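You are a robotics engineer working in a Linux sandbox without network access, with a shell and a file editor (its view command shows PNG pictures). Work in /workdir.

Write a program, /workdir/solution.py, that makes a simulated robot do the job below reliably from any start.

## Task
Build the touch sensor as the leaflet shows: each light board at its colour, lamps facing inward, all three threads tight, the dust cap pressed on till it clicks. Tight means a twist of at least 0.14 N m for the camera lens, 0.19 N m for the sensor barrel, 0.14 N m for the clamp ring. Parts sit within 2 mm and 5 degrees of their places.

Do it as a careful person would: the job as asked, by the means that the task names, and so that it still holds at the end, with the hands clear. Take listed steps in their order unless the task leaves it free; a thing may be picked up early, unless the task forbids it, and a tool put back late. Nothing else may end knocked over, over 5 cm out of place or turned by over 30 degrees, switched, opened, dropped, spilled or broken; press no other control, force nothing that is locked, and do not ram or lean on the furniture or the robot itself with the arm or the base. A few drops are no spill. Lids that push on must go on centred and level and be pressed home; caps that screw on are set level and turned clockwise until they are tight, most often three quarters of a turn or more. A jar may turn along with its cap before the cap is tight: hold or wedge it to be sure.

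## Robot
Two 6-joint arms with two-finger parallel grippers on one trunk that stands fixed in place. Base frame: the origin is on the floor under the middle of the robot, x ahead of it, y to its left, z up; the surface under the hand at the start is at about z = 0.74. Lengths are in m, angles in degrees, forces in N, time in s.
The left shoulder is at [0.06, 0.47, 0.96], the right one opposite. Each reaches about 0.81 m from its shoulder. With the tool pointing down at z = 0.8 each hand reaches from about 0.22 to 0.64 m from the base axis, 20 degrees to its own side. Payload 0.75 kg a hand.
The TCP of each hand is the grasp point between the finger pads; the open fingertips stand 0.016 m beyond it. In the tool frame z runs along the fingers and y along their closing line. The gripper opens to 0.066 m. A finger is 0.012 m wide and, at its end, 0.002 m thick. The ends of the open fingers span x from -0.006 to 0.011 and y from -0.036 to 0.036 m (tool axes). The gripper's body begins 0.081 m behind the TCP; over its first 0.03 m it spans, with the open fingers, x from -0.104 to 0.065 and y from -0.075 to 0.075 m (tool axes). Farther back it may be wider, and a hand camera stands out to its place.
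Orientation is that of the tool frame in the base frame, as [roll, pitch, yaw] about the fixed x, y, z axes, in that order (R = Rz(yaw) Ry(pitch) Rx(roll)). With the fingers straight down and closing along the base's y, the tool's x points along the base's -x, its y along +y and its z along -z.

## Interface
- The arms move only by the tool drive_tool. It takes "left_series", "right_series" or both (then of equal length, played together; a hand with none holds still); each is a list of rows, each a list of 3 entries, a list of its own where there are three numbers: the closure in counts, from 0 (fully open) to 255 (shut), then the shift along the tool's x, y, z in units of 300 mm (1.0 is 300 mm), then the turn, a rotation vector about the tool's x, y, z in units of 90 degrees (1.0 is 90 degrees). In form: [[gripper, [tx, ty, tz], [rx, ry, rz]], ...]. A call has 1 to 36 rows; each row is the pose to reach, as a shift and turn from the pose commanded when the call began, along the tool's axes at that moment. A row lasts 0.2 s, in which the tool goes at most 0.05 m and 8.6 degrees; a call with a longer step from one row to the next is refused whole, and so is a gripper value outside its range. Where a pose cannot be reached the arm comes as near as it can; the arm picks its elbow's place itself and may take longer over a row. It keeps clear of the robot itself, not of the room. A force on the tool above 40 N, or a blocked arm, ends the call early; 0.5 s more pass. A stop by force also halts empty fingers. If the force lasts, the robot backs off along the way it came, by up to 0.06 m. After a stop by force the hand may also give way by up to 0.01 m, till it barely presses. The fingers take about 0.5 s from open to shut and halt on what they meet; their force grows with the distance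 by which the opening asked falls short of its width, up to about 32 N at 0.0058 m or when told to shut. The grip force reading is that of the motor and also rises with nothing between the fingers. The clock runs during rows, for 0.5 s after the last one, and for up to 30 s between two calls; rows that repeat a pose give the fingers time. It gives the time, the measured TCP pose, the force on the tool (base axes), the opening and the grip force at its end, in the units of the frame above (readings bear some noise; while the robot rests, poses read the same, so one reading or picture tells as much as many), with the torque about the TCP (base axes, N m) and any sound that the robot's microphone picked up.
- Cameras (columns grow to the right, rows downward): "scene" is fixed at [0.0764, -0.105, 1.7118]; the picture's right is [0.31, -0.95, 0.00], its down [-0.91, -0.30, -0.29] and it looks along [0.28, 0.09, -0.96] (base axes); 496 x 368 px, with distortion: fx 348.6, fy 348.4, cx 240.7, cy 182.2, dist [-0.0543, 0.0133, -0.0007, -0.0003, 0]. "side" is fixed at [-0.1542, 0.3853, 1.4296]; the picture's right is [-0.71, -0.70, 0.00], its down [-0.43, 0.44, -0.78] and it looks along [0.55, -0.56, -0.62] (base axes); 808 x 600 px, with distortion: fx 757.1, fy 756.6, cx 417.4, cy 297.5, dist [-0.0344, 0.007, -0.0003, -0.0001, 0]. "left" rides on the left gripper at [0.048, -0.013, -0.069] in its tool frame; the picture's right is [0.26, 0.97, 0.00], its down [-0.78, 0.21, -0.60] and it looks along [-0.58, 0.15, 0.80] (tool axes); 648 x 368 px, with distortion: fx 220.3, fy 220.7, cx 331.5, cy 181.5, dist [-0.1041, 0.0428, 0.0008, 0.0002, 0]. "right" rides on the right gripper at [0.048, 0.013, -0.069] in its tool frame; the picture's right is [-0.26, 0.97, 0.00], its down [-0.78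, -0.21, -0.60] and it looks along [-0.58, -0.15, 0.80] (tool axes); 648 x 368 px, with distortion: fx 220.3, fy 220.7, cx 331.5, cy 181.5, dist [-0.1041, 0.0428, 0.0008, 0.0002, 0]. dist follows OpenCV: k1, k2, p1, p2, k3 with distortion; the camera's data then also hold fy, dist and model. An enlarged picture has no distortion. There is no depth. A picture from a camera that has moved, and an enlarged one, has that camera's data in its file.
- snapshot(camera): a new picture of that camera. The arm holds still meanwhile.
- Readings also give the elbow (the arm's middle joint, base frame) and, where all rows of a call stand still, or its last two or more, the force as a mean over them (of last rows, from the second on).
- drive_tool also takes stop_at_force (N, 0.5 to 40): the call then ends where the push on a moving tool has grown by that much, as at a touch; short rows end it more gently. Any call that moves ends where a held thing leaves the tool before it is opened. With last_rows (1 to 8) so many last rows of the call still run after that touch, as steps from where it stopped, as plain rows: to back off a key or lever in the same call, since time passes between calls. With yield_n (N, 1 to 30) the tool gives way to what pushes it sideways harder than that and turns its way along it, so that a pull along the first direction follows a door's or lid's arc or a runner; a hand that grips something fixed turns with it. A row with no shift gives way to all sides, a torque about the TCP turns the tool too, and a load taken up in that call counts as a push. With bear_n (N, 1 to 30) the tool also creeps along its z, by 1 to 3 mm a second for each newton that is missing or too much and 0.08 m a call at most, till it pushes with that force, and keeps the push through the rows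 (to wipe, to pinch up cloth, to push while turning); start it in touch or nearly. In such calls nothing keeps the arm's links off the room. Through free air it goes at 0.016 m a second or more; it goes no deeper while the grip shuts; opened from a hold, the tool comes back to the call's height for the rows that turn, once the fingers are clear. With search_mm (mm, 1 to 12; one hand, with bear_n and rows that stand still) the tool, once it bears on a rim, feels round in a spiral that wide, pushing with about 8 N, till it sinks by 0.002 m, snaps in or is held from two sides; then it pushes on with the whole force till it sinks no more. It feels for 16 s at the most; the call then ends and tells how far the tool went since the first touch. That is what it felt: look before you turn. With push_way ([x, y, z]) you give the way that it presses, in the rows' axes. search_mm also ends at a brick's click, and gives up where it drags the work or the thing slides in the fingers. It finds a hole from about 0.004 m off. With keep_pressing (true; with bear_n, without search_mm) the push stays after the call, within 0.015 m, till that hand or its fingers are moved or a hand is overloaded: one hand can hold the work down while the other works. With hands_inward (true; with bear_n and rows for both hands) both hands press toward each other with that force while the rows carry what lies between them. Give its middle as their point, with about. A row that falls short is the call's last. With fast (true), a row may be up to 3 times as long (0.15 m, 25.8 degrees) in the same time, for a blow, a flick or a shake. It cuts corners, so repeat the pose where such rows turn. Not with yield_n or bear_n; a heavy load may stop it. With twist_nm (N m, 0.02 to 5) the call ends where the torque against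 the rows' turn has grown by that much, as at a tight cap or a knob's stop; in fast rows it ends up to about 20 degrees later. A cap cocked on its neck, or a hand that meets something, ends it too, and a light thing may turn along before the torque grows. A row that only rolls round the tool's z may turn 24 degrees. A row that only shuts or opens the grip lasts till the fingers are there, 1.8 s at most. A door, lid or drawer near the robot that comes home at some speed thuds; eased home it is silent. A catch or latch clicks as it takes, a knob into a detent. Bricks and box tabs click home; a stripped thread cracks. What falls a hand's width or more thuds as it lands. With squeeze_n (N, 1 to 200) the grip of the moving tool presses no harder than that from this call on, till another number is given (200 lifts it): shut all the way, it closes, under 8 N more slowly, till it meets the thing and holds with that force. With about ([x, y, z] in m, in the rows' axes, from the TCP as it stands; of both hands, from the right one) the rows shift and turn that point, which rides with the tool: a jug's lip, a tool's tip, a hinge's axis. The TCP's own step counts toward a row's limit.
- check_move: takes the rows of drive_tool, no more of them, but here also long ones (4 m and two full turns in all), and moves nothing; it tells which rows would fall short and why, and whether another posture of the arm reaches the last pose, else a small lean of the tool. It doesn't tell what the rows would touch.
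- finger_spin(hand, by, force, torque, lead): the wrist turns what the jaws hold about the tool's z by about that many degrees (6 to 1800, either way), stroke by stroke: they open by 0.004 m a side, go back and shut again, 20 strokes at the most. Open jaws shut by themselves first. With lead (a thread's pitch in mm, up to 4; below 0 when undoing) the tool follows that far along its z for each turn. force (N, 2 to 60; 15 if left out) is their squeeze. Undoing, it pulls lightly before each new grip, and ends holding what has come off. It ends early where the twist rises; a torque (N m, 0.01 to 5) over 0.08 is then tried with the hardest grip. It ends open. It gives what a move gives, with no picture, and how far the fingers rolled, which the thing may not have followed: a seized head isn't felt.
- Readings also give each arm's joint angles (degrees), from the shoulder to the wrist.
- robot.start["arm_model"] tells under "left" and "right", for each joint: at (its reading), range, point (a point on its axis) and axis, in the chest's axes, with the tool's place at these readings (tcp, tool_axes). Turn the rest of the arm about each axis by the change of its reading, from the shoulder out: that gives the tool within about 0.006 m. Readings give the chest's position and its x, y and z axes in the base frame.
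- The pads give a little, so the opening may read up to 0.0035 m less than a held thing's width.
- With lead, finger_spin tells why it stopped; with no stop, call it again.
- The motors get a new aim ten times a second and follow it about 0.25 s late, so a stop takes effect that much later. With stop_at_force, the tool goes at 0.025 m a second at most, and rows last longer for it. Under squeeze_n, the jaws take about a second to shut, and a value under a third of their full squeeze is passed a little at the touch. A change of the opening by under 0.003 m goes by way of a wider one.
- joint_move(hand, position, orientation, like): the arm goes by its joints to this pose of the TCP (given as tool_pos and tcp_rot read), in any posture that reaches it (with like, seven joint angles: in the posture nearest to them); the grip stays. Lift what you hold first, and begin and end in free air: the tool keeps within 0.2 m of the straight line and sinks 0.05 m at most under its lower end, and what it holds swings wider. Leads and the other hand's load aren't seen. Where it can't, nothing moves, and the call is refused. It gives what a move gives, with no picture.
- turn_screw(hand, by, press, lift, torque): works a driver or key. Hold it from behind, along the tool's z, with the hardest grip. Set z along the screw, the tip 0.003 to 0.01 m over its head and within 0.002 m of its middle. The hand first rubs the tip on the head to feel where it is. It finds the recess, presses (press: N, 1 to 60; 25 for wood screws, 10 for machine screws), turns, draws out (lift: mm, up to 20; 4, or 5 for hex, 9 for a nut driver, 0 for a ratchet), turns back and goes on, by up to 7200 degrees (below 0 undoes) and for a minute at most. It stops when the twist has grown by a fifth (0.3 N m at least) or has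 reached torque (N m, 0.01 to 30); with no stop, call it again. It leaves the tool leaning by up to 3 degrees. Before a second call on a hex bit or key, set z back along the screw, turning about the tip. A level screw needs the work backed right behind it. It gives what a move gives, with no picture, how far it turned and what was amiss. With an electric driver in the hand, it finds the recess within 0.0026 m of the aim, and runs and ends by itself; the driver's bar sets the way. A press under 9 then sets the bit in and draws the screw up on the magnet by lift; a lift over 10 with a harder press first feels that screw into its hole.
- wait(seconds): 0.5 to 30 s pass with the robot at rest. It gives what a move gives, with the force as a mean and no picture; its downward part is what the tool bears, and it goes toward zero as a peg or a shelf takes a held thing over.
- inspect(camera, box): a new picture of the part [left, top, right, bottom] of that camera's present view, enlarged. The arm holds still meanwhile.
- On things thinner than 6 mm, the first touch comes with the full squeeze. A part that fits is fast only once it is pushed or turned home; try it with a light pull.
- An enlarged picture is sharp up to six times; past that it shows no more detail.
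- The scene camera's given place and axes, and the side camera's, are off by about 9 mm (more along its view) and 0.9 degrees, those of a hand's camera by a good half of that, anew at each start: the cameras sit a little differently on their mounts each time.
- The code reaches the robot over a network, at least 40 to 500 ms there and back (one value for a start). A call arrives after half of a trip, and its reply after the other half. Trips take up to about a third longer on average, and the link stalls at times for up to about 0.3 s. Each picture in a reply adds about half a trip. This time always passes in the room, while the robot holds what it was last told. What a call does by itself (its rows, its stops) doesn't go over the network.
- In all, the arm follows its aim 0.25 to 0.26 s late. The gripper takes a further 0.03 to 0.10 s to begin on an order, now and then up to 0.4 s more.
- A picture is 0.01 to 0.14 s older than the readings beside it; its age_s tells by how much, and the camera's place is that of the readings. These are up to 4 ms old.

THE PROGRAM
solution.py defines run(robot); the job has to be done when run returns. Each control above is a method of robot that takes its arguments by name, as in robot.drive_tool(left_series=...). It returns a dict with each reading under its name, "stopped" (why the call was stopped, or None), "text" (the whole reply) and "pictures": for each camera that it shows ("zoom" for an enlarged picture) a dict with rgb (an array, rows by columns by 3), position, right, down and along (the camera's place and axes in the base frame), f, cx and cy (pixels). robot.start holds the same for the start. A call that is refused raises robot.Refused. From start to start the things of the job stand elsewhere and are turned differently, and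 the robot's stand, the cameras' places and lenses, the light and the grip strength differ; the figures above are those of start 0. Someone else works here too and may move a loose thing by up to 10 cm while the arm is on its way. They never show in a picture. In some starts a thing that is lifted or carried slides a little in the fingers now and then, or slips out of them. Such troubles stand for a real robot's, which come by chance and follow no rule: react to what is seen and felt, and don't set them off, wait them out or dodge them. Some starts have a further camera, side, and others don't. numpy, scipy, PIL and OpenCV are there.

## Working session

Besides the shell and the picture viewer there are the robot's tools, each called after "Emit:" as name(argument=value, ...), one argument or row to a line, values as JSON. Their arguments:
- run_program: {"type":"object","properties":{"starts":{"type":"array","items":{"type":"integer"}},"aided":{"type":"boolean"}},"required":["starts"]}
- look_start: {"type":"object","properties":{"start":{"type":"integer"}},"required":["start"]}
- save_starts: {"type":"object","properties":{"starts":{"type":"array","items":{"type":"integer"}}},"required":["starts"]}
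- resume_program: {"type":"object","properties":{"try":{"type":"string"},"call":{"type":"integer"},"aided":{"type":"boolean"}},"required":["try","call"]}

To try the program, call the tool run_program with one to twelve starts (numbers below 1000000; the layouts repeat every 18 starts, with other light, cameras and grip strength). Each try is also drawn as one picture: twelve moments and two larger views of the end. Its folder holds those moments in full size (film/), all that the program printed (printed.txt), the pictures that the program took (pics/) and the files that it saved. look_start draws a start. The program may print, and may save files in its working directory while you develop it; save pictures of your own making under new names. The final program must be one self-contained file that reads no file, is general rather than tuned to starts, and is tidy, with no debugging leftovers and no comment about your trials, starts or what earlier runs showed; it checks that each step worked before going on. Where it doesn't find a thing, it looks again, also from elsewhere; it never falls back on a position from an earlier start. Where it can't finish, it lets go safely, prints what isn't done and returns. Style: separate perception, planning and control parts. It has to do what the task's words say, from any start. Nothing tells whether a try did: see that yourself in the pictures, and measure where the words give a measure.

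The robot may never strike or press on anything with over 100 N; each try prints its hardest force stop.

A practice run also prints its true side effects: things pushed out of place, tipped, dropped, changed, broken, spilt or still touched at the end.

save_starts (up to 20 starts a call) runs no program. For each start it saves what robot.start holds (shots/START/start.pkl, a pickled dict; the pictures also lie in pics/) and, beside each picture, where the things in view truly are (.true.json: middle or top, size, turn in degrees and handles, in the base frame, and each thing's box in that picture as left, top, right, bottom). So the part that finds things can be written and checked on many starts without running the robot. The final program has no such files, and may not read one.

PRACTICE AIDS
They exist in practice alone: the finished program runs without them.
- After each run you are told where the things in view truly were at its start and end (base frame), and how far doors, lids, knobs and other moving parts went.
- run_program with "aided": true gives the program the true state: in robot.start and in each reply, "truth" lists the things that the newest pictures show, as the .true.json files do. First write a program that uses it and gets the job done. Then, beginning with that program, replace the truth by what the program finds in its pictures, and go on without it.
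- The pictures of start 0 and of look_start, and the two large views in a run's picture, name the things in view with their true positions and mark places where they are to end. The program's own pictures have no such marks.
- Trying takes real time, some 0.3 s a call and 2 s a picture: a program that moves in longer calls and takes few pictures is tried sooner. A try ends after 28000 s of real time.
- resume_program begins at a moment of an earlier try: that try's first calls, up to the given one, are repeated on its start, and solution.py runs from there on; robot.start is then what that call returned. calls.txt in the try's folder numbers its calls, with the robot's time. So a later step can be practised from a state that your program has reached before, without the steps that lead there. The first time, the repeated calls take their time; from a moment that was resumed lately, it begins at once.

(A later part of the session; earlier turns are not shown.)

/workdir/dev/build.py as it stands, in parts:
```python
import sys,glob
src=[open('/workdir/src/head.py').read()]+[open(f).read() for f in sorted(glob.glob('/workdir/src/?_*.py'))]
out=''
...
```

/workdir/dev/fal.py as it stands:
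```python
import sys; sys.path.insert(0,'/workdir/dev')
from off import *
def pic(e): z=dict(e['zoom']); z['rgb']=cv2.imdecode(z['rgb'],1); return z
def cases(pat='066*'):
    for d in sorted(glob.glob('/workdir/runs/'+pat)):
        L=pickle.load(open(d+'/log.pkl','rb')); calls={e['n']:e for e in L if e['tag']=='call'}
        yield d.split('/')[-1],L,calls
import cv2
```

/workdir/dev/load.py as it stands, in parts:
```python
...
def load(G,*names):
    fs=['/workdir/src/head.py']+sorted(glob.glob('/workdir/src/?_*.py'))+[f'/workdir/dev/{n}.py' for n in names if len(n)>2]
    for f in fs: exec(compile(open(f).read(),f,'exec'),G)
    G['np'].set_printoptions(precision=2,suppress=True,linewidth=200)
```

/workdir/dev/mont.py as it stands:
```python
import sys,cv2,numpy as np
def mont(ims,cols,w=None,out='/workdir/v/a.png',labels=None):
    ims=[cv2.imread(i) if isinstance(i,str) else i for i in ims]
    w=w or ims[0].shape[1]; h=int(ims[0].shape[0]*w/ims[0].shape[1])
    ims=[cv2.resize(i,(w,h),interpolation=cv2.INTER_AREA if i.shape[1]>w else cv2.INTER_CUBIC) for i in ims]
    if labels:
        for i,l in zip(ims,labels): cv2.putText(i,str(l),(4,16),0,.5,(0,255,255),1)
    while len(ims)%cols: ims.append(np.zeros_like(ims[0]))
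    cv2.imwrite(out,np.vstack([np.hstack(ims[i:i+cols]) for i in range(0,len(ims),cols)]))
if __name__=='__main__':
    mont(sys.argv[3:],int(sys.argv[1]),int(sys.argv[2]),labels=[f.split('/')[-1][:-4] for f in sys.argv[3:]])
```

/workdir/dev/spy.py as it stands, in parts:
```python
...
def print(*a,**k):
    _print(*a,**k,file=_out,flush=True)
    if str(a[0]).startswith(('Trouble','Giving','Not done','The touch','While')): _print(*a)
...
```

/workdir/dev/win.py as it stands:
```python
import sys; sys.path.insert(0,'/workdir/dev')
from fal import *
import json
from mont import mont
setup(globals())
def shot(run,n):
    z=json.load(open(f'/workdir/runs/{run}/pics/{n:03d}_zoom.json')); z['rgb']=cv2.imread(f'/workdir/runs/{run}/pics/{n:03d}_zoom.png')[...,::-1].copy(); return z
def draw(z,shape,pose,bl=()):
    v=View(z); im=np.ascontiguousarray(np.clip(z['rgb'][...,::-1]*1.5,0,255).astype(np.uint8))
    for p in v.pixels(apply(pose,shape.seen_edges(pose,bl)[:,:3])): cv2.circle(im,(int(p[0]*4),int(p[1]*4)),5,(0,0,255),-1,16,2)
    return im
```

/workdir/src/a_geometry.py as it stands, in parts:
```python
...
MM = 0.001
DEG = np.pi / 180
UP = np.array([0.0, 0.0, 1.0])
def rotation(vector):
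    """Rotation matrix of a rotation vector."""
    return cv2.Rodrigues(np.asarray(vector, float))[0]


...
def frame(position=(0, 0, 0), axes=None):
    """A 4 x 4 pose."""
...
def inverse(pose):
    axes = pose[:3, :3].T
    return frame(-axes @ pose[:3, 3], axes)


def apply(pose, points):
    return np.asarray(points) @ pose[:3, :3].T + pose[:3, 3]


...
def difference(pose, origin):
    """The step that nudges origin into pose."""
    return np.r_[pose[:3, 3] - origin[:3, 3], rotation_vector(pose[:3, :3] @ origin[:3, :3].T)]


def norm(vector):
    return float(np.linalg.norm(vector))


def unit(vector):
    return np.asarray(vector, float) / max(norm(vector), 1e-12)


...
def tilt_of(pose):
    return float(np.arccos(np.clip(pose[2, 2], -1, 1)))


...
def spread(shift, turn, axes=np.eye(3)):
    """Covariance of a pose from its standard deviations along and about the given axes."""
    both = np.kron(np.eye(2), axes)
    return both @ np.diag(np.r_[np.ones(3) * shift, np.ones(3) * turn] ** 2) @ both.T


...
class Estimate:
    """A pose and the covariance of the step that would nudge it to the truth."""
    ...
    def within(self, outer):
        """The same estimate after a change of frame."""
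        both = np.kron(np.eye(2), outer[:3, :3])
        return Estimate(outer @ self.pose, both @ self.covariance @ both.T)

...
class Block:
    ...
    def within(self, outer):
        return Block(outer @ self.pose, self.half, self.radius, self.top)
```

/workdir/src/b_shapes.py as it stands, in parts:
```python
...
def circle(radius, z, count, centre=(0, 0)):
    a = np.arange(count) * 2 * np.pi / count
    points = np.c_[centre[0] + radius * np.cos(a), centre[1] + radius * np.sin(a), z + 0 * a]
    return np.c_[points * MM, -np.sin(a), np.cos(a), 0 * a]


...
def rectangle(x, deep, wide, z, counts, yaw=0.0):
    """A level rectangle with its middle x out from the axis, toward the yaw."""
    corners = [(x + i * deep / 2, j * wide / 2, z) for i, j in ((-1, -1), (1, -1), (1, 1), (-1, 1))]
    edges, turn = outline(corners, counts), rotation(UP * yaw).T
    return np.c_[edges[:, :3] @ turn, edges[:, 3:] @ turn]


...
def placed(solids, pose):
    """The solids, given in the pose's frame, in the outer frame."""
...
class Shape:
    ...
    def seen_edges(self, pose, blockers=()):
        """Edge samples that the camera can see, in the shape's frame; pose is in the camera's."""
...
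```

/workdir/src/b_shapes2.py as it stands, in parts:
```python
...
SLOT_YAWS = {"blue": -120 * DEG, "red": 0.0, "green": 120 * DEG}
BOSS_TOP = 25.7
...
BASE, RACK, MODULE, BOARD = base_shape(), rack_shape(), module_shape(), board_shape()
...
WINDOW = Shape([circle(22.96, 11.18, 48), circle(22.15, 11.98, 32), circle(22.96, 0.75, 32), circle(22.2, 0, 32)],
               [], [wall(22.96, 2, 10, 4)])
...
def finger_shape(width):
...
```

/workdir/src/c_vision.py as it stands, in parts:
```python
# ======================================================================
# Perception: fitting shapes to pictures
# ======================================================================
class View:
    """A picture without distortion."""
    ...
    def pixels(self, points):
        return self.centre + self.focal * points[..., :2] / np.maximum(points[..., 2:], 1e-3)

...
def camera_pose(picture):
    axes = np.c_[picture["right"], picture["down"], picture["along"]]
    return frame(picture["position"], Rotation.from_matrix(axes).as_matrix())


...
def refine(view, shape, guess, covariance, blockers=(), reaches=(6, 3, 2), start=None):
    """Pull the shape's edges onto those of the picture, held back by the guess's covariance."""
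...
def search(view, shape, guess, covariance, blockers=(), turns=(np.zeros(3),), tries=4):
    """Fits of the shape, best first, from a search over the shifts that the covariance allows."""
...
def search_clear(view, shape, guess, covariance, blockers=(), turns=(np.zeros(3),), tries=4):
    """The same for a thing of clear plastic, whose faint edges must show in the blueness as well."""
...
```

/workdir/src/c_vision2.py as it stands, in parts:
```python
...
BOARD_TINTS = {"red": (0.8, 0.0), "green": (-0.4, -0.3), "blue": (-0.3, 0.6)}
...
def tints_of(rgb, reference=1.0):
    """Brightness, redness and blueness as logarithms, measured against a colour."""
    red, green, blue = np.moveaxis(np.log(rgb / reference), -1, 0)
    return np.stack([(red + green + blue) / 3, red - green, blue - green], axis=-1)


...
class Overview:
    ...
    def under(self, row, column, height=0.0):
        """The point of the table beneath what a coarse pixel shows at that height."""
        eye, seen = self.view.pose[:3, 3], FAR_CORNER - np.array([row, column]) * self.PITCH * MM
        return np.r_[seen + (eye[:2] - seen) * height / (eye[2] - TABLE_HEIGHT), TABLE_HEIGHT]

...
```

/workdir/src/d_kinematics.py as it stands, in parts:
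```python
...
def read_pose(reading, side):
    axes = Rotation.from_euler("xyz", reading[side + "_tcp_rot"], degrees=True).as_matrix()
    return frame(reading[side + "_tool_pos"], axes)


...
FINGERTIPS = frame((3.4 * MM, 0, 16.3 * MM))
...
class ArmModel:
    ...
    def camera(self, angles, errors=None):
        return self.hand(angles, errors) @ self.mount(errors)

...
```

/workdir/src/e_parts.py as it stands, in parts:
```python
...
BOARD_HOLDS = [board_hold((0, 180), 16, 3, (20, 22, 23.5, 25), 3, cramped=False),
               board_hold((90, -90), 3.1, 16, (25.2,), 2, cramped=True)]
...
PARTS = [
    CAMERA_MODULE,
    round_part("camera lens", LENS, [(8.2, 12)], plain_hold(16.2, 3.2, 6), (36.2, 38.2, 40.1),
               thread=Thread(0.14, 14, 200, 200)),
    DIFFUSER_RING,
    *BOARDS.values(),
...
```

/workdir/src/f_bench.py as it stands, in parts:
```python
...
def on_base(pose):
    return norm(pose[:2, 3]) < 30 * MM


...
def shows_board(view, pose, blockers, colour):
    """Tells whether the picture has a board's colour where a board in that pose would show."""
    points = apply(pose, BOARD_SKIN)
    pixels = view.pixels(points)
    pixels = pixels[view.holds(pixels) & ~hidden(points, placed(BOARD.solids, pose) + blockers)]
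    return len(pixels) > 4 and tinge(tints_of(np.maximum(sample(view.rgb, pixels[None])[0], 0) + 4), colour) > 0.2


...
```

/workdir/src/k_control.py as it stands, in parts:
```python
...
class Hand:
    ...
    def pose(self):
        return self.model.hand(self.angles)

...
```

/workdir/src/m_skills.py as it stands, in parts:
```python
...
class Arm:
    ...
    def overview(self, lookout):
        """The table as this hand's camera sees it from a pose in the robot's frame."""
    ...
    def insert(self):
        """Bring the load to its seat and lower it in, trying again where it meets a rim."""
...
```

View /workdir/v/a.png

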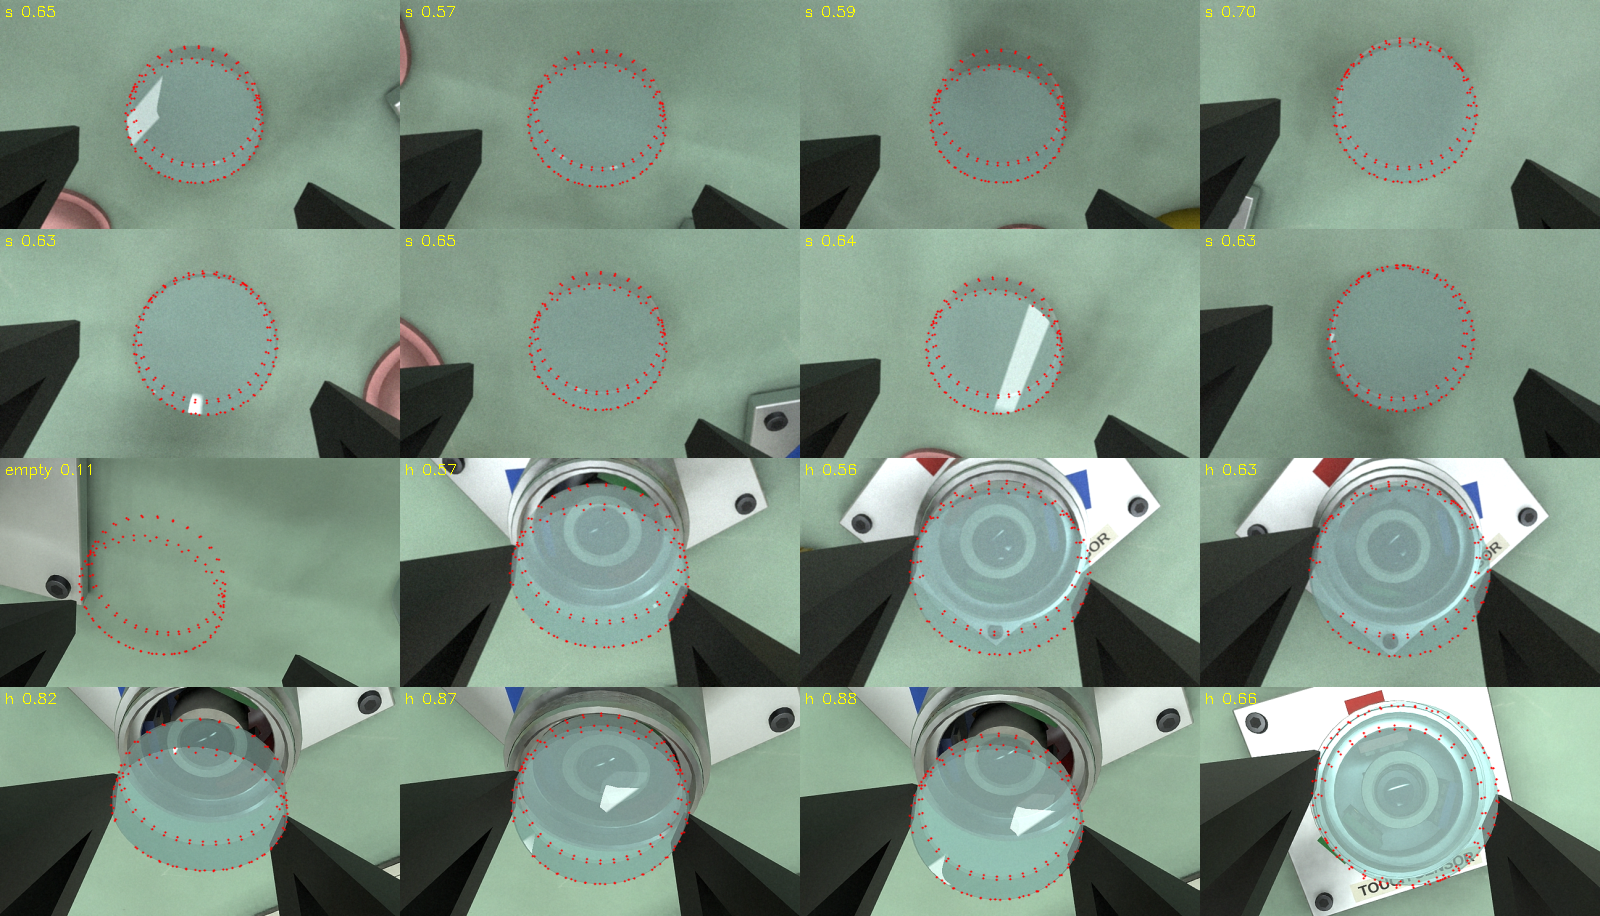

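```bash
cd /workdir; cat > /tmp/w10.py <<'E'
import sys; sys.path.insert(0,'/workdir/dev')
exec(open('/workdir/dev/win.py').read())
S=pickle.load(open(glob.glob('/workdir/shots/*/start.pkl')[0],'rb'))
def mount(side): return inverse(FINGERTIPS)@inverse(read_pose(S,side))@camera_pose(S['pictures'][side])
z=shot('067_start74',773); C=camera_pose(z); v=View(z)
ray=unit([(324-z['cx'])/z['f'],(186-z['cy'])/z['f'],1]); side=min(('left','right'),key=lambda s:norm(unit(inverse(mount(s))[:3,3])-ray)); M=mount(side); H=C@inverse(M); bl=placed(finger_shape(.0455).solids,inverse(M))
g=Estimate(frame(H[:3,3]-UP*.008),spread(3*MM,2*DEG)).within(inverse(C))
for t in ((0,),(-16,-8,0,8,16)):
  for f in search_clear(v,WINDOW,g.pose,g.covariance*(1 if len(t)==1 else 4),bl,[M[1,:3]*a*DEG for a in t],tries=6)[:3]: print(side,'%.2f'%f.support,dm(difference(C@f.pose,C@g.pose)))
def both(v,sh,guess,cov,bl,turns):
    near=search(v,sh,guess,cov/9,bl,tries=2)[0]; best=search(v,sh,guess,cov,bl,turns)[0]; return near if near.merit>best.merit-.02 else best
sup={}; n=0
for name,L,calls in cases('050*'):
    for e in L:
        if e['tag']!='fit': continue
        sup.setdefault(e['what'].replace('red ','').replace('blue ','').replace('green ',''),[]).append(e['support'])
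        p=[p for p in PARTS if e['what']==p.name+' held' and not p.sides and not p.clear]
        if p and e['support']>.45:
            C=e['camera']; cov=Estimate(e['pose'],spread(np.array([2,.6,2])*MM,np.array([1.5,6,1.5])*DEG)).within(inverse(C)).covariance; n+=1
            f=both(View(pic(calls[e['n']])),p[0].shape,e['guess'],cov,e['bl'],[C[1,:3]*a*DEG for a in (-16,-8,0,8,16)]); pose=e['pose']
            d=norm(f.pose[:3,3]-pose[:3,3])/MM; a=np.degrees(np.arccos(min(1,f.pose[:3,2]@pose[:3,2])))
            if d>.6 or a>1.5: print(name,e['n'],e['what'],'d %.1f a %.1f %.2f %.2f'%(d,a,e['support'],f.support),'tilt true',e['truth'] and e['truth']['tilt'])
print(n)
for k,a in sup.items(): print(k,len(a),np.sort(a)[:5],'%.2f'%np.median(a))
E
time python3 /tmp/w10.py; python3 dev/mont.py 4 400 $(ls runs/067_start78/pics/*zoom.png | awk -F/ '{split($4,a,"_"); if (a[1]>235) print}' | head -24); ls runs/067_start78/pics/*zoom.png | wc -l
```

```text
right 0.62 [0.5 1.5 0.5][-0.8 -2.2 -0. ]
right 0.60 [0.9 1.6 0.9][-0.4 -0.3  0. ]
right 0.60 [0.5 1.5 0.6][-0.3 -2.5 -0. ]
right 0.64 [  0.9   1.5 -13.3][ 1.1 -4.8 -0. ]
right 0.63 [ 2.9  1.5 -1.3][ -1.3 -14.1  -0.1]
right 0.62 [-1.6  1.8  1.6][ 2.5 19.4  0.1]
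050_start36 109 camera lens held d 1.0 a 0.6 0.47 0.49 tilt true 1
050_start45 99 camera lens held d 2.2 a 5.9 0.48 0.45 tilt true 1
050_start45 512 gel dome held d 0.4 a 4.3 0.56 0.56 tilt true 0
180
base 696 [0. 0. 0. 0. 0.] 0.88
fingers 48 [0.92 0.92 0.93 0.93 0.93] 0.97
camera module 37 [0.13 0.62 0.64 0.68 0.69] 0.79
camera module held 26 [0.6  0.64 0.65 0.66 0.67] 0.76
camera lens 49 [0.02 0.55 0.59 0.6  0.6 ] 0.71
camera lens held 24 [0.47 0.48 0.5  0.56 0.57] 0.62
diffuser ring 88 [0.73 0.74 0.74 0.74 0.76] 0.88
diffuser ring held 31 [0.71 0.73 0.76 0.76 0.76] 0.82
light board 169 [0.   0.   0.48 0.54 0.55] 0.87
light board held 122 [0.62 0.65 0.66 0.67 0.73] 0.84
sensor barrel 49 [0.15 0.72 0.74 0.75 0.76] 0.83
sensor barrel held 26 [0.69 0.71 0.77 0.79 0.8 ] 0.83
clear window 40 [0.55 0.57 0.59 0.61 0.61] 0.80
clear window held 42 [0.5  0.54 0.56 0.57 0.58] 0.68
gel dome 58 [0.   0.58 0.67 0.67 0.69] 0.76
gel dome held 45 [0.5  0.5  0.51 0.51 0.53] 0.68
clamp ring 48 [0.76 0.76 0.77 0.78 0.78] 0.84
clamp ring held 28 [0.71 0.75 0.75 0.76 0.76] 0.82
dust cap 60 [0.65 0.66 0.71 0.73 0.74] 0.81
dust cap held 26 [0.63 0.69 0.69 0.71 0.71] 0.75
180
real	0m57.471s
user	0m56.081s
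sys	0m2.380s
```

View /workdir/v/a.png

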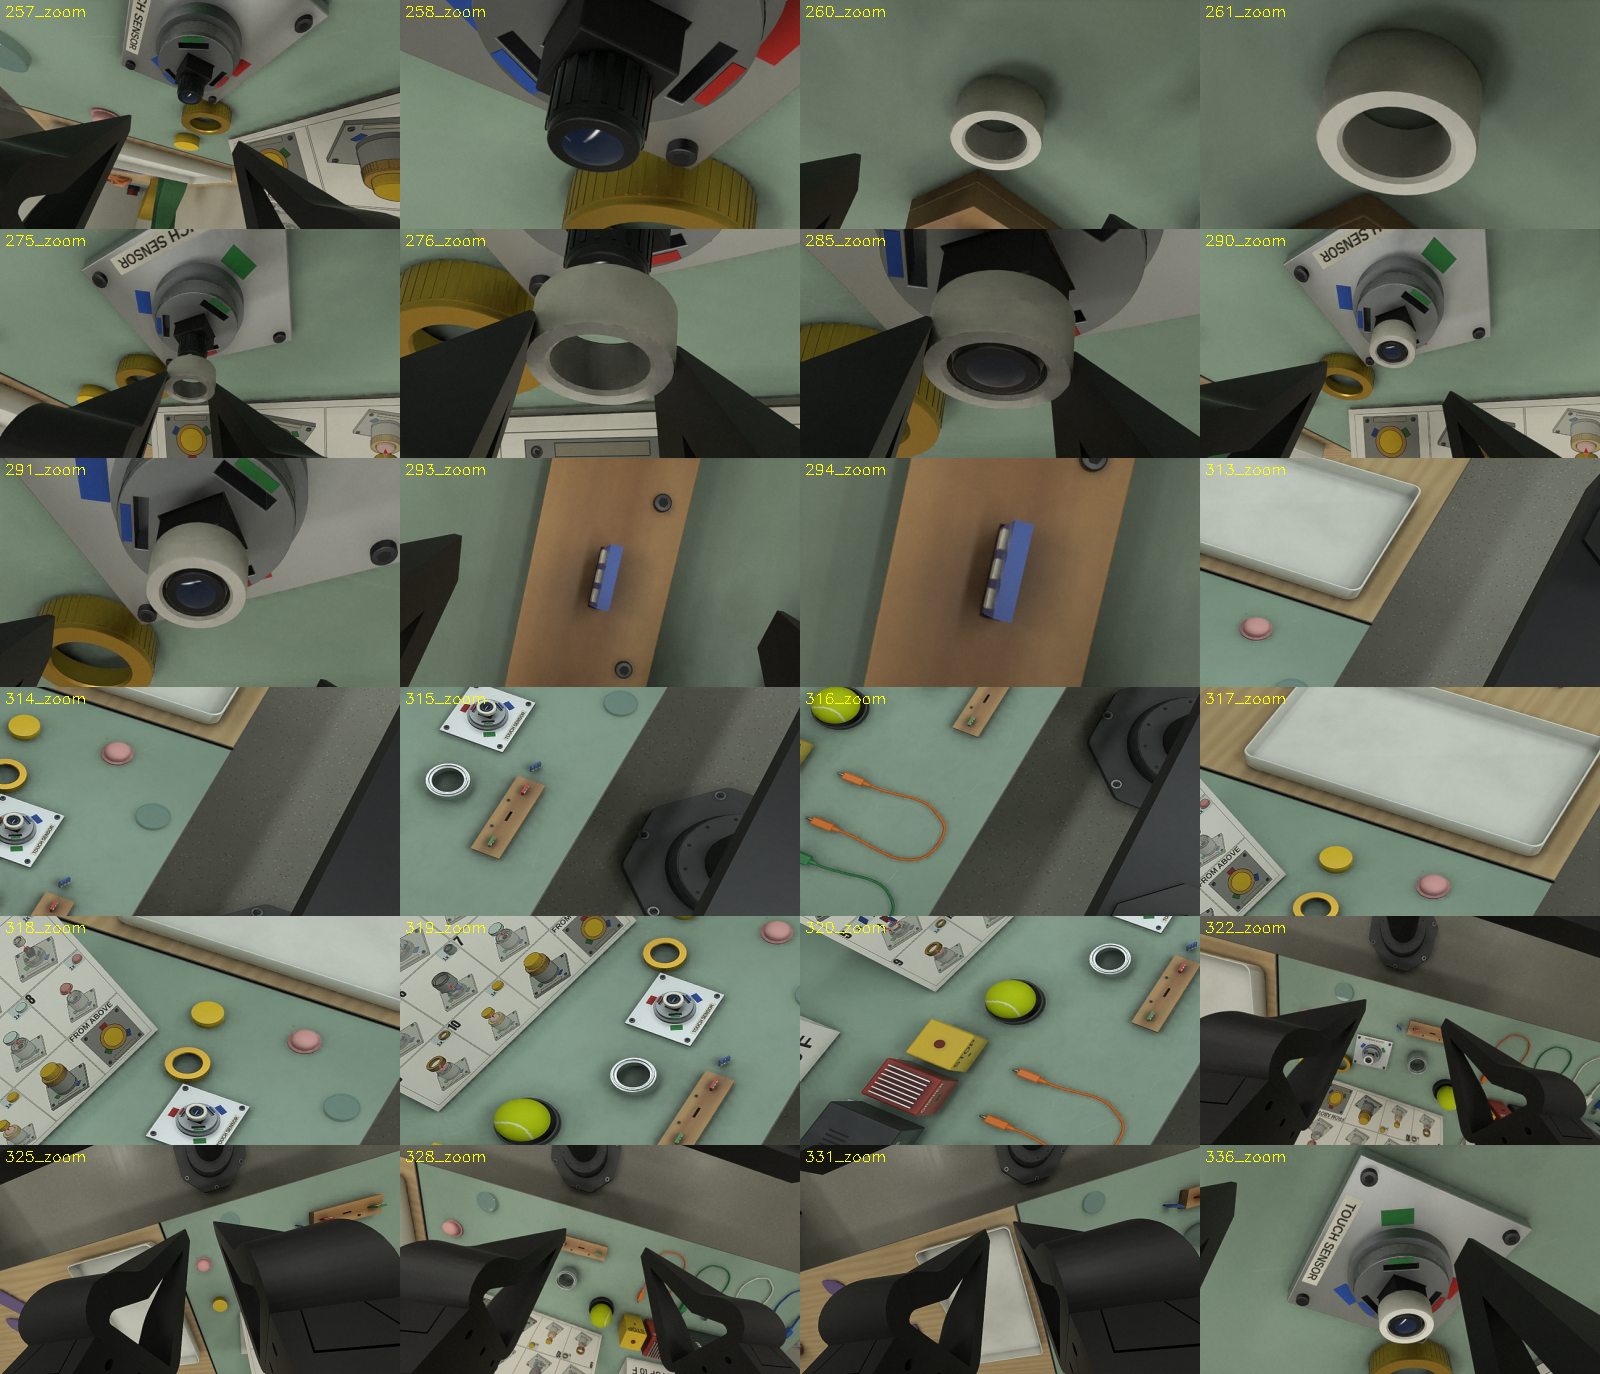

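```bash
cd /workdir; cat > dev/ed.py <<'E'
def sub(f,a,b):
    f='/workdir/src/'+f+'.py'; s=open(f).read(); assert s.count(a)==1,(f,a,s.count(a)); open(f,'w').write(s.replace(a,b))
E
cd dev; python3 - <<'E'
from ed import sub
sub('f_bench','''        swings = (-8, 0, 8) if load.part.sides else (-16, -8, 0, 8, 16)
''','''        swings = range(-load.part.most_swing, load.part.most_swing + 1, 8)
''')
sub('e_parts','''    clear: bool = False
''','''    clear: bool = False
    most_swing: int = 8
''')
sub('e_parts','''(51.7, 51.7, 58.2), clear=True),''','''(51.7, 51.7, 58.2),
               clear=True, most_swing=16),''')
sub('e_parts','''    not guided has nothing on its seat to centre it.
''','''    not guided has nothing on its seat to centre it. The most swing (degrees) is how far it is
    sought from where it was between the fingers.
''')
sub('f_bench','near.merit > best.merit - 0.02 else','near.merit > best.merit - (0.05 if part.clear else 0.02) else')
sub('f_bench','''        seen = fit.support > 0.45 and fit.count > 20 and (not colour or shows_board(view, fit.pose, blockers, colour))
''','''        enough = 0.45 if on_base(estimate.pose) and not in_hand else 0.38
        seen = fit.support > enough and fit.count > 20 and (not colour or shows_board(view, fit.pose, blockers, colour))
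''')
E
cd ..; cat > /tmp/s1.py <<'E'
import sys; sys.path.insert(0,'/workdir/dev')
exec(open('/workdir/dev/win.py').read())
D=[]
for name,L,calls in cases():
    for e in L:
        if e['tag']=='lying': D.append((name,e,pic(calls[e['n']])))
pickle.dump(D,open('/tmp/ly.pkl','wb'))
ims=[];lab=[]
for name,e,z in D:
    v=View(z); T=tints_of(v.rgb+4); c=v.pixels(apply(inverse(e['camera']),e['at'])).astype(int); p=T[c[1]-5:c[1]+5,c[0]-5:c[0]+5].reshape(-1,3)
    if len(ims)%2==0: print(name,e['colour'],np.median(p,0),np.median(T.reshape(-1,3),0),e['truth']['tilt'],f1(e['at']/MM))
    w=np.array(BOARD_TINTS[e['colour']]); g=T[...,1:]@w/(w@w); im=z['rgb'][...,::-1].copy()
    for th,col in ((.6,(255,255,255)),(1.0,(0,255,255))):
        cs,_=cv2.findContours((g>th).astype(np.uint8),0,1); cv2.drawContours(im,cs,-1,col,1)
    ims.append(im[:,138:510]); lab.append(len(ims)-1)
mont(ims,8,200,labels=lab)
print(len(BOARD_HOLDS[0].ways),len(BOARD_HOLDS[1].ways))
E
python3 /tmp/s1.py; grep -h "^PLACE.*board" runs/050*/out.txt | awk '{print $2,$6}' | sort | tr '\n' ' '
```

```text
066_start0 green [ 4.34 -0.97 -0.55] [ 4.76 -0.32 -0.05] 90 [-139.6   47.3    2. ]
066_start0 red [ 4.21  0.95 -0.02] [ 4.67 -0.31 -0.05] 87 [-76.3  79.7   2. ]
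066_start1 blue [ 4.59 -0.18 -0.07] [ 4.23 -0.13 -0.12] 90 [-72.6  38.8  14. ]
066_start1 red [ 4.81 -0.03 -0.04] [ 3.92 -0.12 -0.12] 0 [-27.4  54.4  14. ]
066_start11 blue [ 4.41 -0.23  0.43] [ 4.72 -0.14 -0.15] 90 [-74.5  25.7   2. ]
066_start11 red [ 4.58 -0.   -0.02] [ 4.69 -0.03 -0.11] 63 [-3.3 -6.9 32. ]
066_start2 red [ 3.96 -0.05  0.02] [ 4.77 -0.16 -0.1 ] 90 [-38.5  41.4  10. ]
066_start2 green [ 4.79 -0.17 -0.12] [ 4.78 -0.17 -0.11] 90 [65.1 77.5  2. ]
066_start3 red [ 4.27  0.38 -0.18] [ 4.78 -0.15 -0.15] 90 [-43.8 -78.2   2. ]
066_start3 green [ 4.77  0.14 -0.85] [ 4.63 -0.13 -0.15] 90 [-101.3  244.8    2. ]
066_start4 blue [ 4.13 -0.24  0.28] [ 4.93 -0.18 -0.1 ] 90 [ 47.  166.3   8. ]
066_start4 green [ 4.57 -0.5  -0.35] [ 4.82 -0.16 -0.1 ] 90 [-155.4  276.3    2. ]
066_start5 blue [ 4.28 -0.36  0.62] [ 4.42 -0.14 -0.12] 90 [-88.5  65.6   2. ]
066_start5 red [ 3.92  1.36 -0.13] [ 4.55 -0.1  -0.12] 75 [-50.1  11.9   9. ]
066_start6 red [ 4.79  0.43 -0.04] [ 4.83 -0.1  -0.13] 90 [-29.8  25.6  10. ]
066_start6 green [ 4.6  -0.15 -0.14] [ 4.67 -0.14 -0.15] 87 [-71.2 176.2   2. ]
066_start8 red [ 4.43 -0.05  0.01] [ 4.82 -0.05 -0.07] 0 [-0.8 17.1 40. ]
066_start8 green [ 4.29 -0.74 -0.59] [ 4.67 -0.12 -0.11] 87 [33.7 62.5  2. ]
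066_start9 red [ 4.25  1.38 -0.25] [ 4.77  0.   -0.23] 87 [-44.7 -96.8   2. ]
066_start9 blue [ 4.27 -0.06  0.11] [ 4.66 -0.   -0.24] 90 [ 12.4 146.2   8. ]
3128 840
blue c0.1 blue c1.7 blue c12.7 blue c13.8 blue c2.7 blue c3.5 blue c3.9 blue c4.3 blue c4.5 blue c5.2 blue c5.5 blue c5.5 blue c6.2 green c0.0 green c0.1 green c0.1 green c0.2 green c0.2 green c0.2 green c0.3 green c0.4 green c0.5 green c0.6 green c1.8 green c1.9 green c2.1 green c2.5 red c0.4 red c0.6 red c1.0 red c1.5 red c10.7 red c2.6 red c2.7 red c2.8 red c3.8 red c3.9 red c4.0 red c4.5 red c4.5 red c4.9 red c8.7 red c9.7 
```

View /workdir/v/a.png

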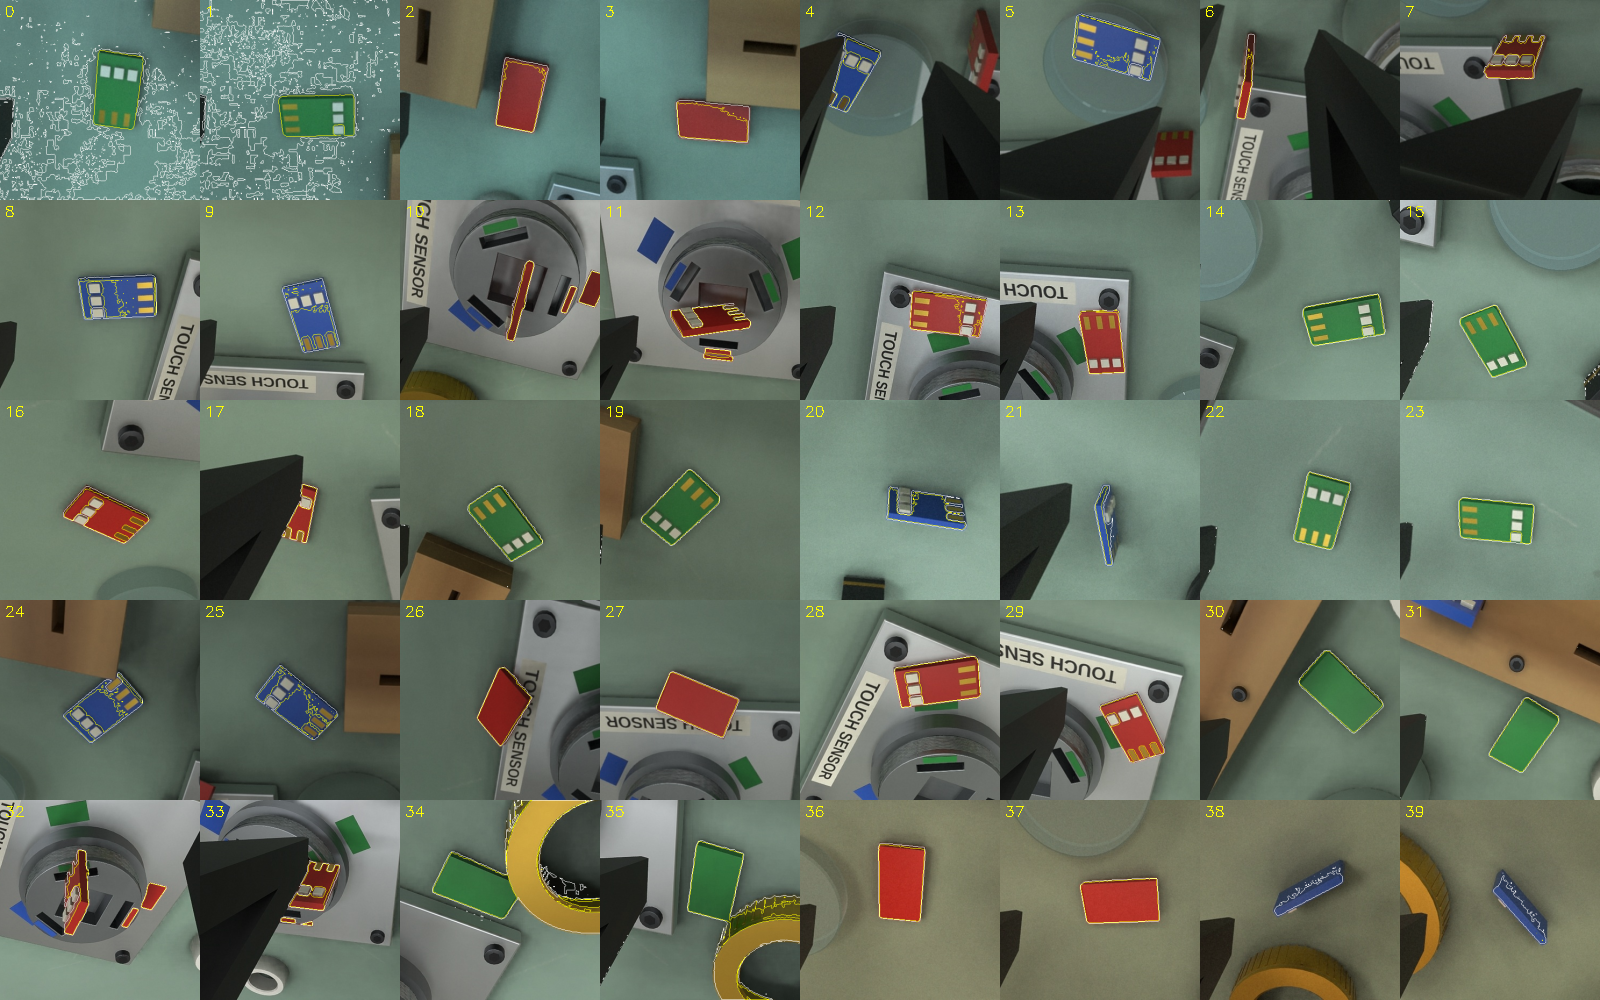

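```bash
cd /workdir; cat > /tmp/s2.py <<'E'
import sys; sys.path.insert(0,'/workdir/dev')
exec(open('/workdir/dev/win.py').read())
D=pickle.load(open('/tmp/ly.pkl','rb'))
for name,e,z in D[::2]:
    v=View(z); T=tints_of(v.rgb+4)[...,1:]; ref=np.median(T.reshape(-1,2),0); w=np.array(BOARD_TINTS[e['colour']]); R=T-ref; g=R@w/(w@w)
    c=v.pixels(apply(inverse(e['camera']),e['at'])).astype(int); m=np.zeros(g.shape,bool); m[max(c[1]-40,0):c[1]+40,c[0]-40:c[0]+40]=1; m&=g>.6
    print(e['colour'],ref,m.sum(),np.percentile(R[m],[15,50,85],axis=0).T.ravel())
E
python3 /tmp/s2.py | sort; sed -n 127,158p src/d_kinematics.py
```

```text
green [-0.32 -0.05] 3882 [-0.66 -0.62 -0.47 -0.51 -0.48 -0.46]
red [-0.31 -0.05] 3796 [1.19 1.25 1.34 0.01 0.03 0.05]
    @property
    def doubt(self):
        """About how far off the hand may be when it is over the base."""
        return self.expected(self.postures(frame(UP * 0.1, leaning(heading(-self.shoulder), 0.5))[None])[0],
                             Estimate(np.eye(4), np.zeros((6, 6)))).doubt

    def solve(self, pose, near):
        """The joint readings at which the hand has the pose."""
        tool = inverse(self.stand(self.errors)) @ pose @ inverse(FINGERTIPS)
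        return self.chain.solve(tool, near + self.errors[:6]) - self.errors[:6]

    def postures(self, poses):
        tools = inverse(self.stand(self.errors)) @ poses @ inverse(FINGERTIPS)
        return self.chain.postures(tools) - self.errors[:6]

    def angles_at(self, view, read, just_read):
        """The joint angles at a picture, from the camera's given pose less its offset from the readings."""
        if just_read:
            self.camera_offsets.append(difference(view.pose, self.chain.pose(read) @ self.given_mount))
        offset = np.median(self.camera_offsets[-9:], axis=0)
        return self.chain.solve(nudged(view.pose, -offset) @ inverse(self.given_mount), read)

    def in_camera(self, angles, errors):
        """The base's frame as the camera has it at these angles; without angles, the hand's frame."""
        return inverse(self.mount(errors) if angles is None else self.camera(angles, errors))

    def linearised(self, angles, pose):
        here = self.in_camera(angles, self.errors) @ pose
        columns = [difference(self.in_camera(angles, self.errors + step) @ pose, here) / 1e-5
                   for step in 1e-5 * np.eye(18)]
        return here, np.transpose(columns)
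Traceback (most recent call last):
  File "/tmp/s2.py", line 7, in <module>
    print(e['colour'],ref,m.sum(),np.percentile(R[m],[15,50,85],axis=0).T.ravel())
                                  ~~~~~~~~~~~~~^^^^^^^^^^^^^^^^^^^^^^^^
IndexError: index -1 is out of bounds for axis 0 with size 0
```

```bash
cd /workdir; cat > src/c_vision3.py <<'E'
# ======================================================================
# Perception: a light board that has fallen
# ======================================================================
BOARD_SIZE = np.array([3.06, 15.93, 29]) * MM
BOARD_MIDDLE = frame(UP * BOARD_SIZE / 2)
BOARD_FLIPS = [BOARD_MIDDLE @ frame(axes=np.diag(signs)) @ inverse(BOARD_MIDDLE)
               for signs in ((1, 1, 1), (1, -1, -1), (-1, 1, -1), (-1, -1, 1))]


def stains(view, tints, colour, base, least):
    """Outlines of the patches that have a board's colour, but for the marks on the base (camera frame)."""
    way = np.array(BOARD_TINTS[colour])
    along, across = (tints[..., 1:] @ axis / (way @ way) for axis in (way, way[::-1] * [1, -1]))
    mask = ((along > least) & (np.abs(across) < 0.4 * along)).astype(np.uint8)
    for mark in ((34.55, 11, 18, 8), (21.3, 6, 14, BOSS_TOP)):
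        pixels = view.pixels(apply(base, rectangle(*mark, (20,), SLOT_YAWS[colour])[:, :3]))
        cv2.fillConvexPoly(mask, cv2.convexHull(pixels.clip(-9999, 9999).round().astype(np.int32)), 0)
    mask = cv2.dilate(cv2.erode(mask, np.ones((2, 2))), np.ones((2, 2)), anchor=(0, 0))
    contours, _ = cv2.findContours(cv2.morphologyEx(mask, cv2.MORPH_CLOSE, np.ones((5, 5))),
                                   cv2.RETR_EXTERNAL, cv2.CHAIN_APPROX_SIMPLE)
    return [cv2.convexHull(contour)[:, 0] for contour in sorted(contours, key=cv2.contourArea, reverse=True)]


def stray_spots(overview, colour, base):
    """Points where an overview shows something of a board's colour and size."""
    outlines = stains(overview.view, overview.tints, colour, overview.to_camera @ base, 0.6)
    return [overview.under(*outline.mean(axis=0)[::-1] / overview.PITCH, 5 * MM) + UP * 5 * MM
            for outline in outlines if 12 < cv2.minEnclosingCircle(outline)[1] * 2 < 45]


def poses_behind(outline, view, camera, count):
    """Poses of a board (camera frame) that would show about as wide as an outline in all directions."""
    rays = np.c_[(outline - view.centre) / view.focal, np.ones(len(outline))]
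    ray = unit(rays.max(axis=0) + rays.min(axis=0))
    sideways = unit(np.cross(ray, [0, 1, 0]))
    ways = np.array([rotation(ray * angle) @ sideways for angle in np.arange(0, 180, 10) * DEG])
    reach = (rays / (rays @ ray)[:, None]) @ ways.T
    ray += (reach.max(axis=0) + reach.min(axis=0)) @ ways / len(ways)
    angles = np.array(list(itertools.product(range(0, 360, 10), (0, 25, 45, 65, 90), range(0, 180, 30))))
    axes = camera[:3, :3].T @ Rotation.from_euler("ZYZ", angles, degrees=True).as_matrix()
    widths, seen = np.abs(ways @ axes) @ BOARD_SIZE, np.ptp(reach, axis=0)
    depths = widths @ seen / (seen @ seen)
    lowest = apply(camera, depths[:, None] * ray)[:, 2] - np.abs(camera[2, :3] @ axes) @ BOARD_SIZE / 2
    misfits = ((widths - depths[:, None] * seen).std(axis=1) + 0.03 * np.abs(lowest)
               + 0.3 * MM * (angles[:, 1:] % 90 > 0).sum(axis=1))
    poses = []
    for _ in range(count):
        best = misfits.argmin()
        poses.append(frame(depths[best] * ray, axes[best]) @ inverse(BOARD_MIDDLE))
        misfits[np.abs((axes * axes[best]).sum(axis=1)).min(axis=1) > np.cos(18 * DEG)] = np.inf
    return poses


def fit_stray(view, camera, colour, blockers):
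    """The best fit, if any, of a board in any pose. Where its lamps do not show, its higher end is its top."""
    tints = tints_of(view.rgb + 4)
    outlines = stains(view, tints - np.median(tints, axis=(0, 1)), colour, inverse(camera), 0.75)
    fits, loose = [], spread(5 * MM, 10 * DEG)
    for outline in outlines[:2]:
        for guess in poses_behind(outline, view, camera, 8) if cv2.contourArea(outline) > 300 else ():
            rough = refine(view, BOARD, guess, loose, blockers, (12, 8, 5))
            fits += [refine(view, BOARD, rough.pose @ flip, loose, blockers, (6, 4, 3, 2)) for flip in BOARD_FLIPS]
    fits = [fit for fit in fits if fit.support > 0.6 and fit.count > 40]
    return max(fits, default=None,
               key=lambda fit: fit.count * (fit.support - 0.5) + np.clip(40 * (camera @ fit.pose)[2, 2], -2, 2))
E
cat > /tmp/s3.py <<'E'
import sys,time; sys.path.insert(0,'/workdir/dev')
exec(open('/workdir/dev/win.py').read())
D=pickle.load(open('/tmp/ly.pkl','rb')); ims=[];lab=[]; last=None
for i,(name,e,z) in enumerate(D):
    v=View(z); t=time.time(); f=fit_stray(v,e['camera'],e['colour'],e['blockers']); im=z['rgb'][...,::-1].copy()
    if f:
        P=e['camera']@f.pose; mid=apply(P,UP*.0145)
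        print(i,e['colour'],'%.2f %d'%(f.support,f.count),'tilt %.0f true %d'%(tilt_of(P)/DEG,e['truth']['tilt']),f1((mid-e['at'])/MM),'x_z %.2f'%P[2,0],dm(difference(P@BOARD_MIDDLE,last@BOARD_MIDDLE)) if i%2 and last is not None else '','%.1fs'%(time.time()-t)); last=P
        for p in v.pixels(apply(f.pose,BOARD.seen_edges(f.pose,e['blockers'])[:,:3])): cv2.circle(im,(int(p[0]*4),int(p[1]*4)),7,(0,255,255),-1,16,2)
    else: print(i,None); last=None
    ims.append(im[:,138:510]); lab.append(i)
mont(ims,8,200,labels=lab)
E
python3 /tmp/s3.py
```

```text
0 green 0.73 128 tilt 87 true 90 [5.3 6.2 1.2] x_z -1.00  0.6s
1 green 0.89 112 tilt 89 true 90 [ 5.7  5.5 -1.2] x_z -1.00 [ 0.4 -0.8 -2.3][-2.  -2.5  0.4] 0.3s
2 red 0.76 98 tilt 83 true 87 [6.1 6.2 3. ] x_z 0.99  0.6s
3 red 0.78 82 tilt 89 true 87 [ 7.9  4.8 -0.5] x_z 0.98 [ 1.8 -1.4 -3.5][-5.9 10.2 -0.5] 0.4s
4 blue 0.78 63 tilt 89 true 90 [-20.9   8.2  -1.2] x_z -1.00  0.5s
5 blue 0.89 112 tilt 89 true 90 [-20.9   8.3  -1. ] x_z -1.00 [-0.   0.2  0.2][-1.1 -0.8 -0.3] 0.2s
6 red 0.68 105 tilt 1 true 0 [-20.6   9.1   1.1] x_z 0.01  0.5s
7 red 0.87 111 tilt 1 true 0 [-20.9   8.6   1.6] x_z 0.02 [-0.4 -0.5  0.6][-0.8 -0.9 -0.4] 0.5s
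8 blue 0.70 98 tilt 88 true 90 [ 4.6  2.9 -1.8] x_z 0.91  0.4s
9 blue 0.85 112 tilt 88 true 90 [5.  3.7 0.4] x_z -1.00 [0.4 0.8 2.2][  46.  -166.    38.2] 0.3s
10 red 0.78 111 tilt 125 true 63 [5.5 6.3 9.8] x_z 0.08  0.3s
11 red 0.85 95 tilt 63 true 63 [ 6.6  3.  -1.2] x_z 0.00 [  1.   -3.3 -11. ][-62.8   3.5  -5.2] 0.4s
12 red 0.89 114 tilt 90 true 90 [17.8  0.1 -0.2] x_z -1.00  0.3s
13 red 0.82 103 tilt 90 true 90 [15.9  0.2  2.3] x_z -1.00 [-1.9  0.1  2.5][-1.1 -0.  -0.5] 0.3s
14 green 0.94 112 tilt 90 true 90 [18.2 -0.8 -0.8] x_z -1.00  0.4s
15 green 0.77 106 tilt 89 true 90 [17.6 -0.3  0.3] x_z -1.00 [-0.6  0.4  1.1][ 0.9 -0.4  0.2] 0.4s
16 red 0.91 111 tilt 89 true 90 [ 4.9 -9.4 -1.9] x_z -1.00  0.4s
17 red 0.62 91 tilt 45 true 90 [-17.8  13.6  33.8] x_z -0.07 [-22.7  23.   35.7][ 88.4  -7.5 -41. ] 0.2s
18 green 0.81 106 tilt 88 true 90 [ 4.5 -7.9 -1. ] x_z -1.00  0.2s
19 green 0.89 106 tilt 90 true 90 [ 3.3 -7.5  1.5] x_z -1.00 [-1.1  0.4  2.4][ 2.   0.9 -0.8] 0.2s
20 blue 0.73 112 tilt 91 true 90 [10.6  2.5 -1.4] x_z -0.01  0.2s
21 blue 0.80 109 tilt 90 true 90 [11.4  3.5 -1.7] x_z -0.00 [ 0.8  1.  -0.3][-1.   1.  -0.8] 0.6s
22 green 0.72 128 tilt 88 true 90 [7.6 1.5 1. ] x_z -1.00  0.2s
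23 green 0.90 112 tilt 89 true 90 [ 8.5  0.7 -1. ] x_z -1.00 [ 1.  -0.9 -2. ][-1.8 -0.6  0.1] 0.4s
24 blue 0.87 68 tilt 85 true 90 [-0.  -2.   0.1] x_z 1.00  0.4s
25 blue 0.86 109 tilt 90 true 90 [ 0.8 -1.9 -1.3] x_z -1.00 [ 0.8  0.1 -1.4][ 136.  -110.4    5.5] 0.4s
26 red 0.66 81 tilt 69 true 75 [1.1 2.2 8.8] x_z 0.78  0.4s
27 red 0.73 84 tilt 70 true 75 [-0.5 -1.8  1.4] x_z 0.79 [-1.5 -4.  -7.4][-1.5  1.   1.6] 0.5s
28 red 0.84 106 tilt 90 true 90 [ 8.9 12.6 -0.3] x_z -1.00  0.5s
29 red 0.82 112 tilt 88 true 90 [ 8.9 12.6 -0.5] x_z -1.00 [ 0.   0.  -0.1][-1.6  0.8 -0.6] 0.4s
30 green 0.77 84 tilt 81 true 87 [11.5  9.8 -5.9] x_z 0.95  0.5s
31 green 0.85 82 tilt 87 true 87 [ 7.8 12.6  2.7] x_z 1.00 [-3.7  2.8  8.6][15.9  3.3  0.2] 0.5s
32 red 0.89 102 tilt 1 true 0 [-9.8  2.   0.2] x_z 0.01  0.4s
33 red 0.89 73 tilt 2 true 0 [-9.8  2.7  1. ] x_z 0.03 [-0.1  0.7  0.9][ 0.5 -1.1  0.3] 0.2s
34 green 0.70 89 tilt 85 true 87 [-10.1   2.7   3.7] x_z 0.85  0.3s
35 green 0.74 98 tilt 84 true 87 [-10.8   2.6   3. ] x_z 0.99 [-0.7 -0.  -0.8][29.7 -0.8 -2.9] 0.4s
36 red 0.90 84 tilt 84 true 87 [-1.3  8.2  1.5] x_z 0.99  0.4s
37 red 0.87 82 tilt 88 true 87 [-1.2  7.2 -0.6] x_z 1.00 [ 0.1 -1.  -2.1][-3.2 -3.1 -0.3] 0.4s
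38 blue 0.77 86 tilt 87 true 90 [-1.5  6.5 -1.8] x_z 0.01  0.3s
39 blue 0.90 86 tilt 89 true 90 [-0.4  8.  -3.6] x_z 0.01 [ 1.1  1.4 -1.9][159.5 -75.9  -1.8] 0.3s
```

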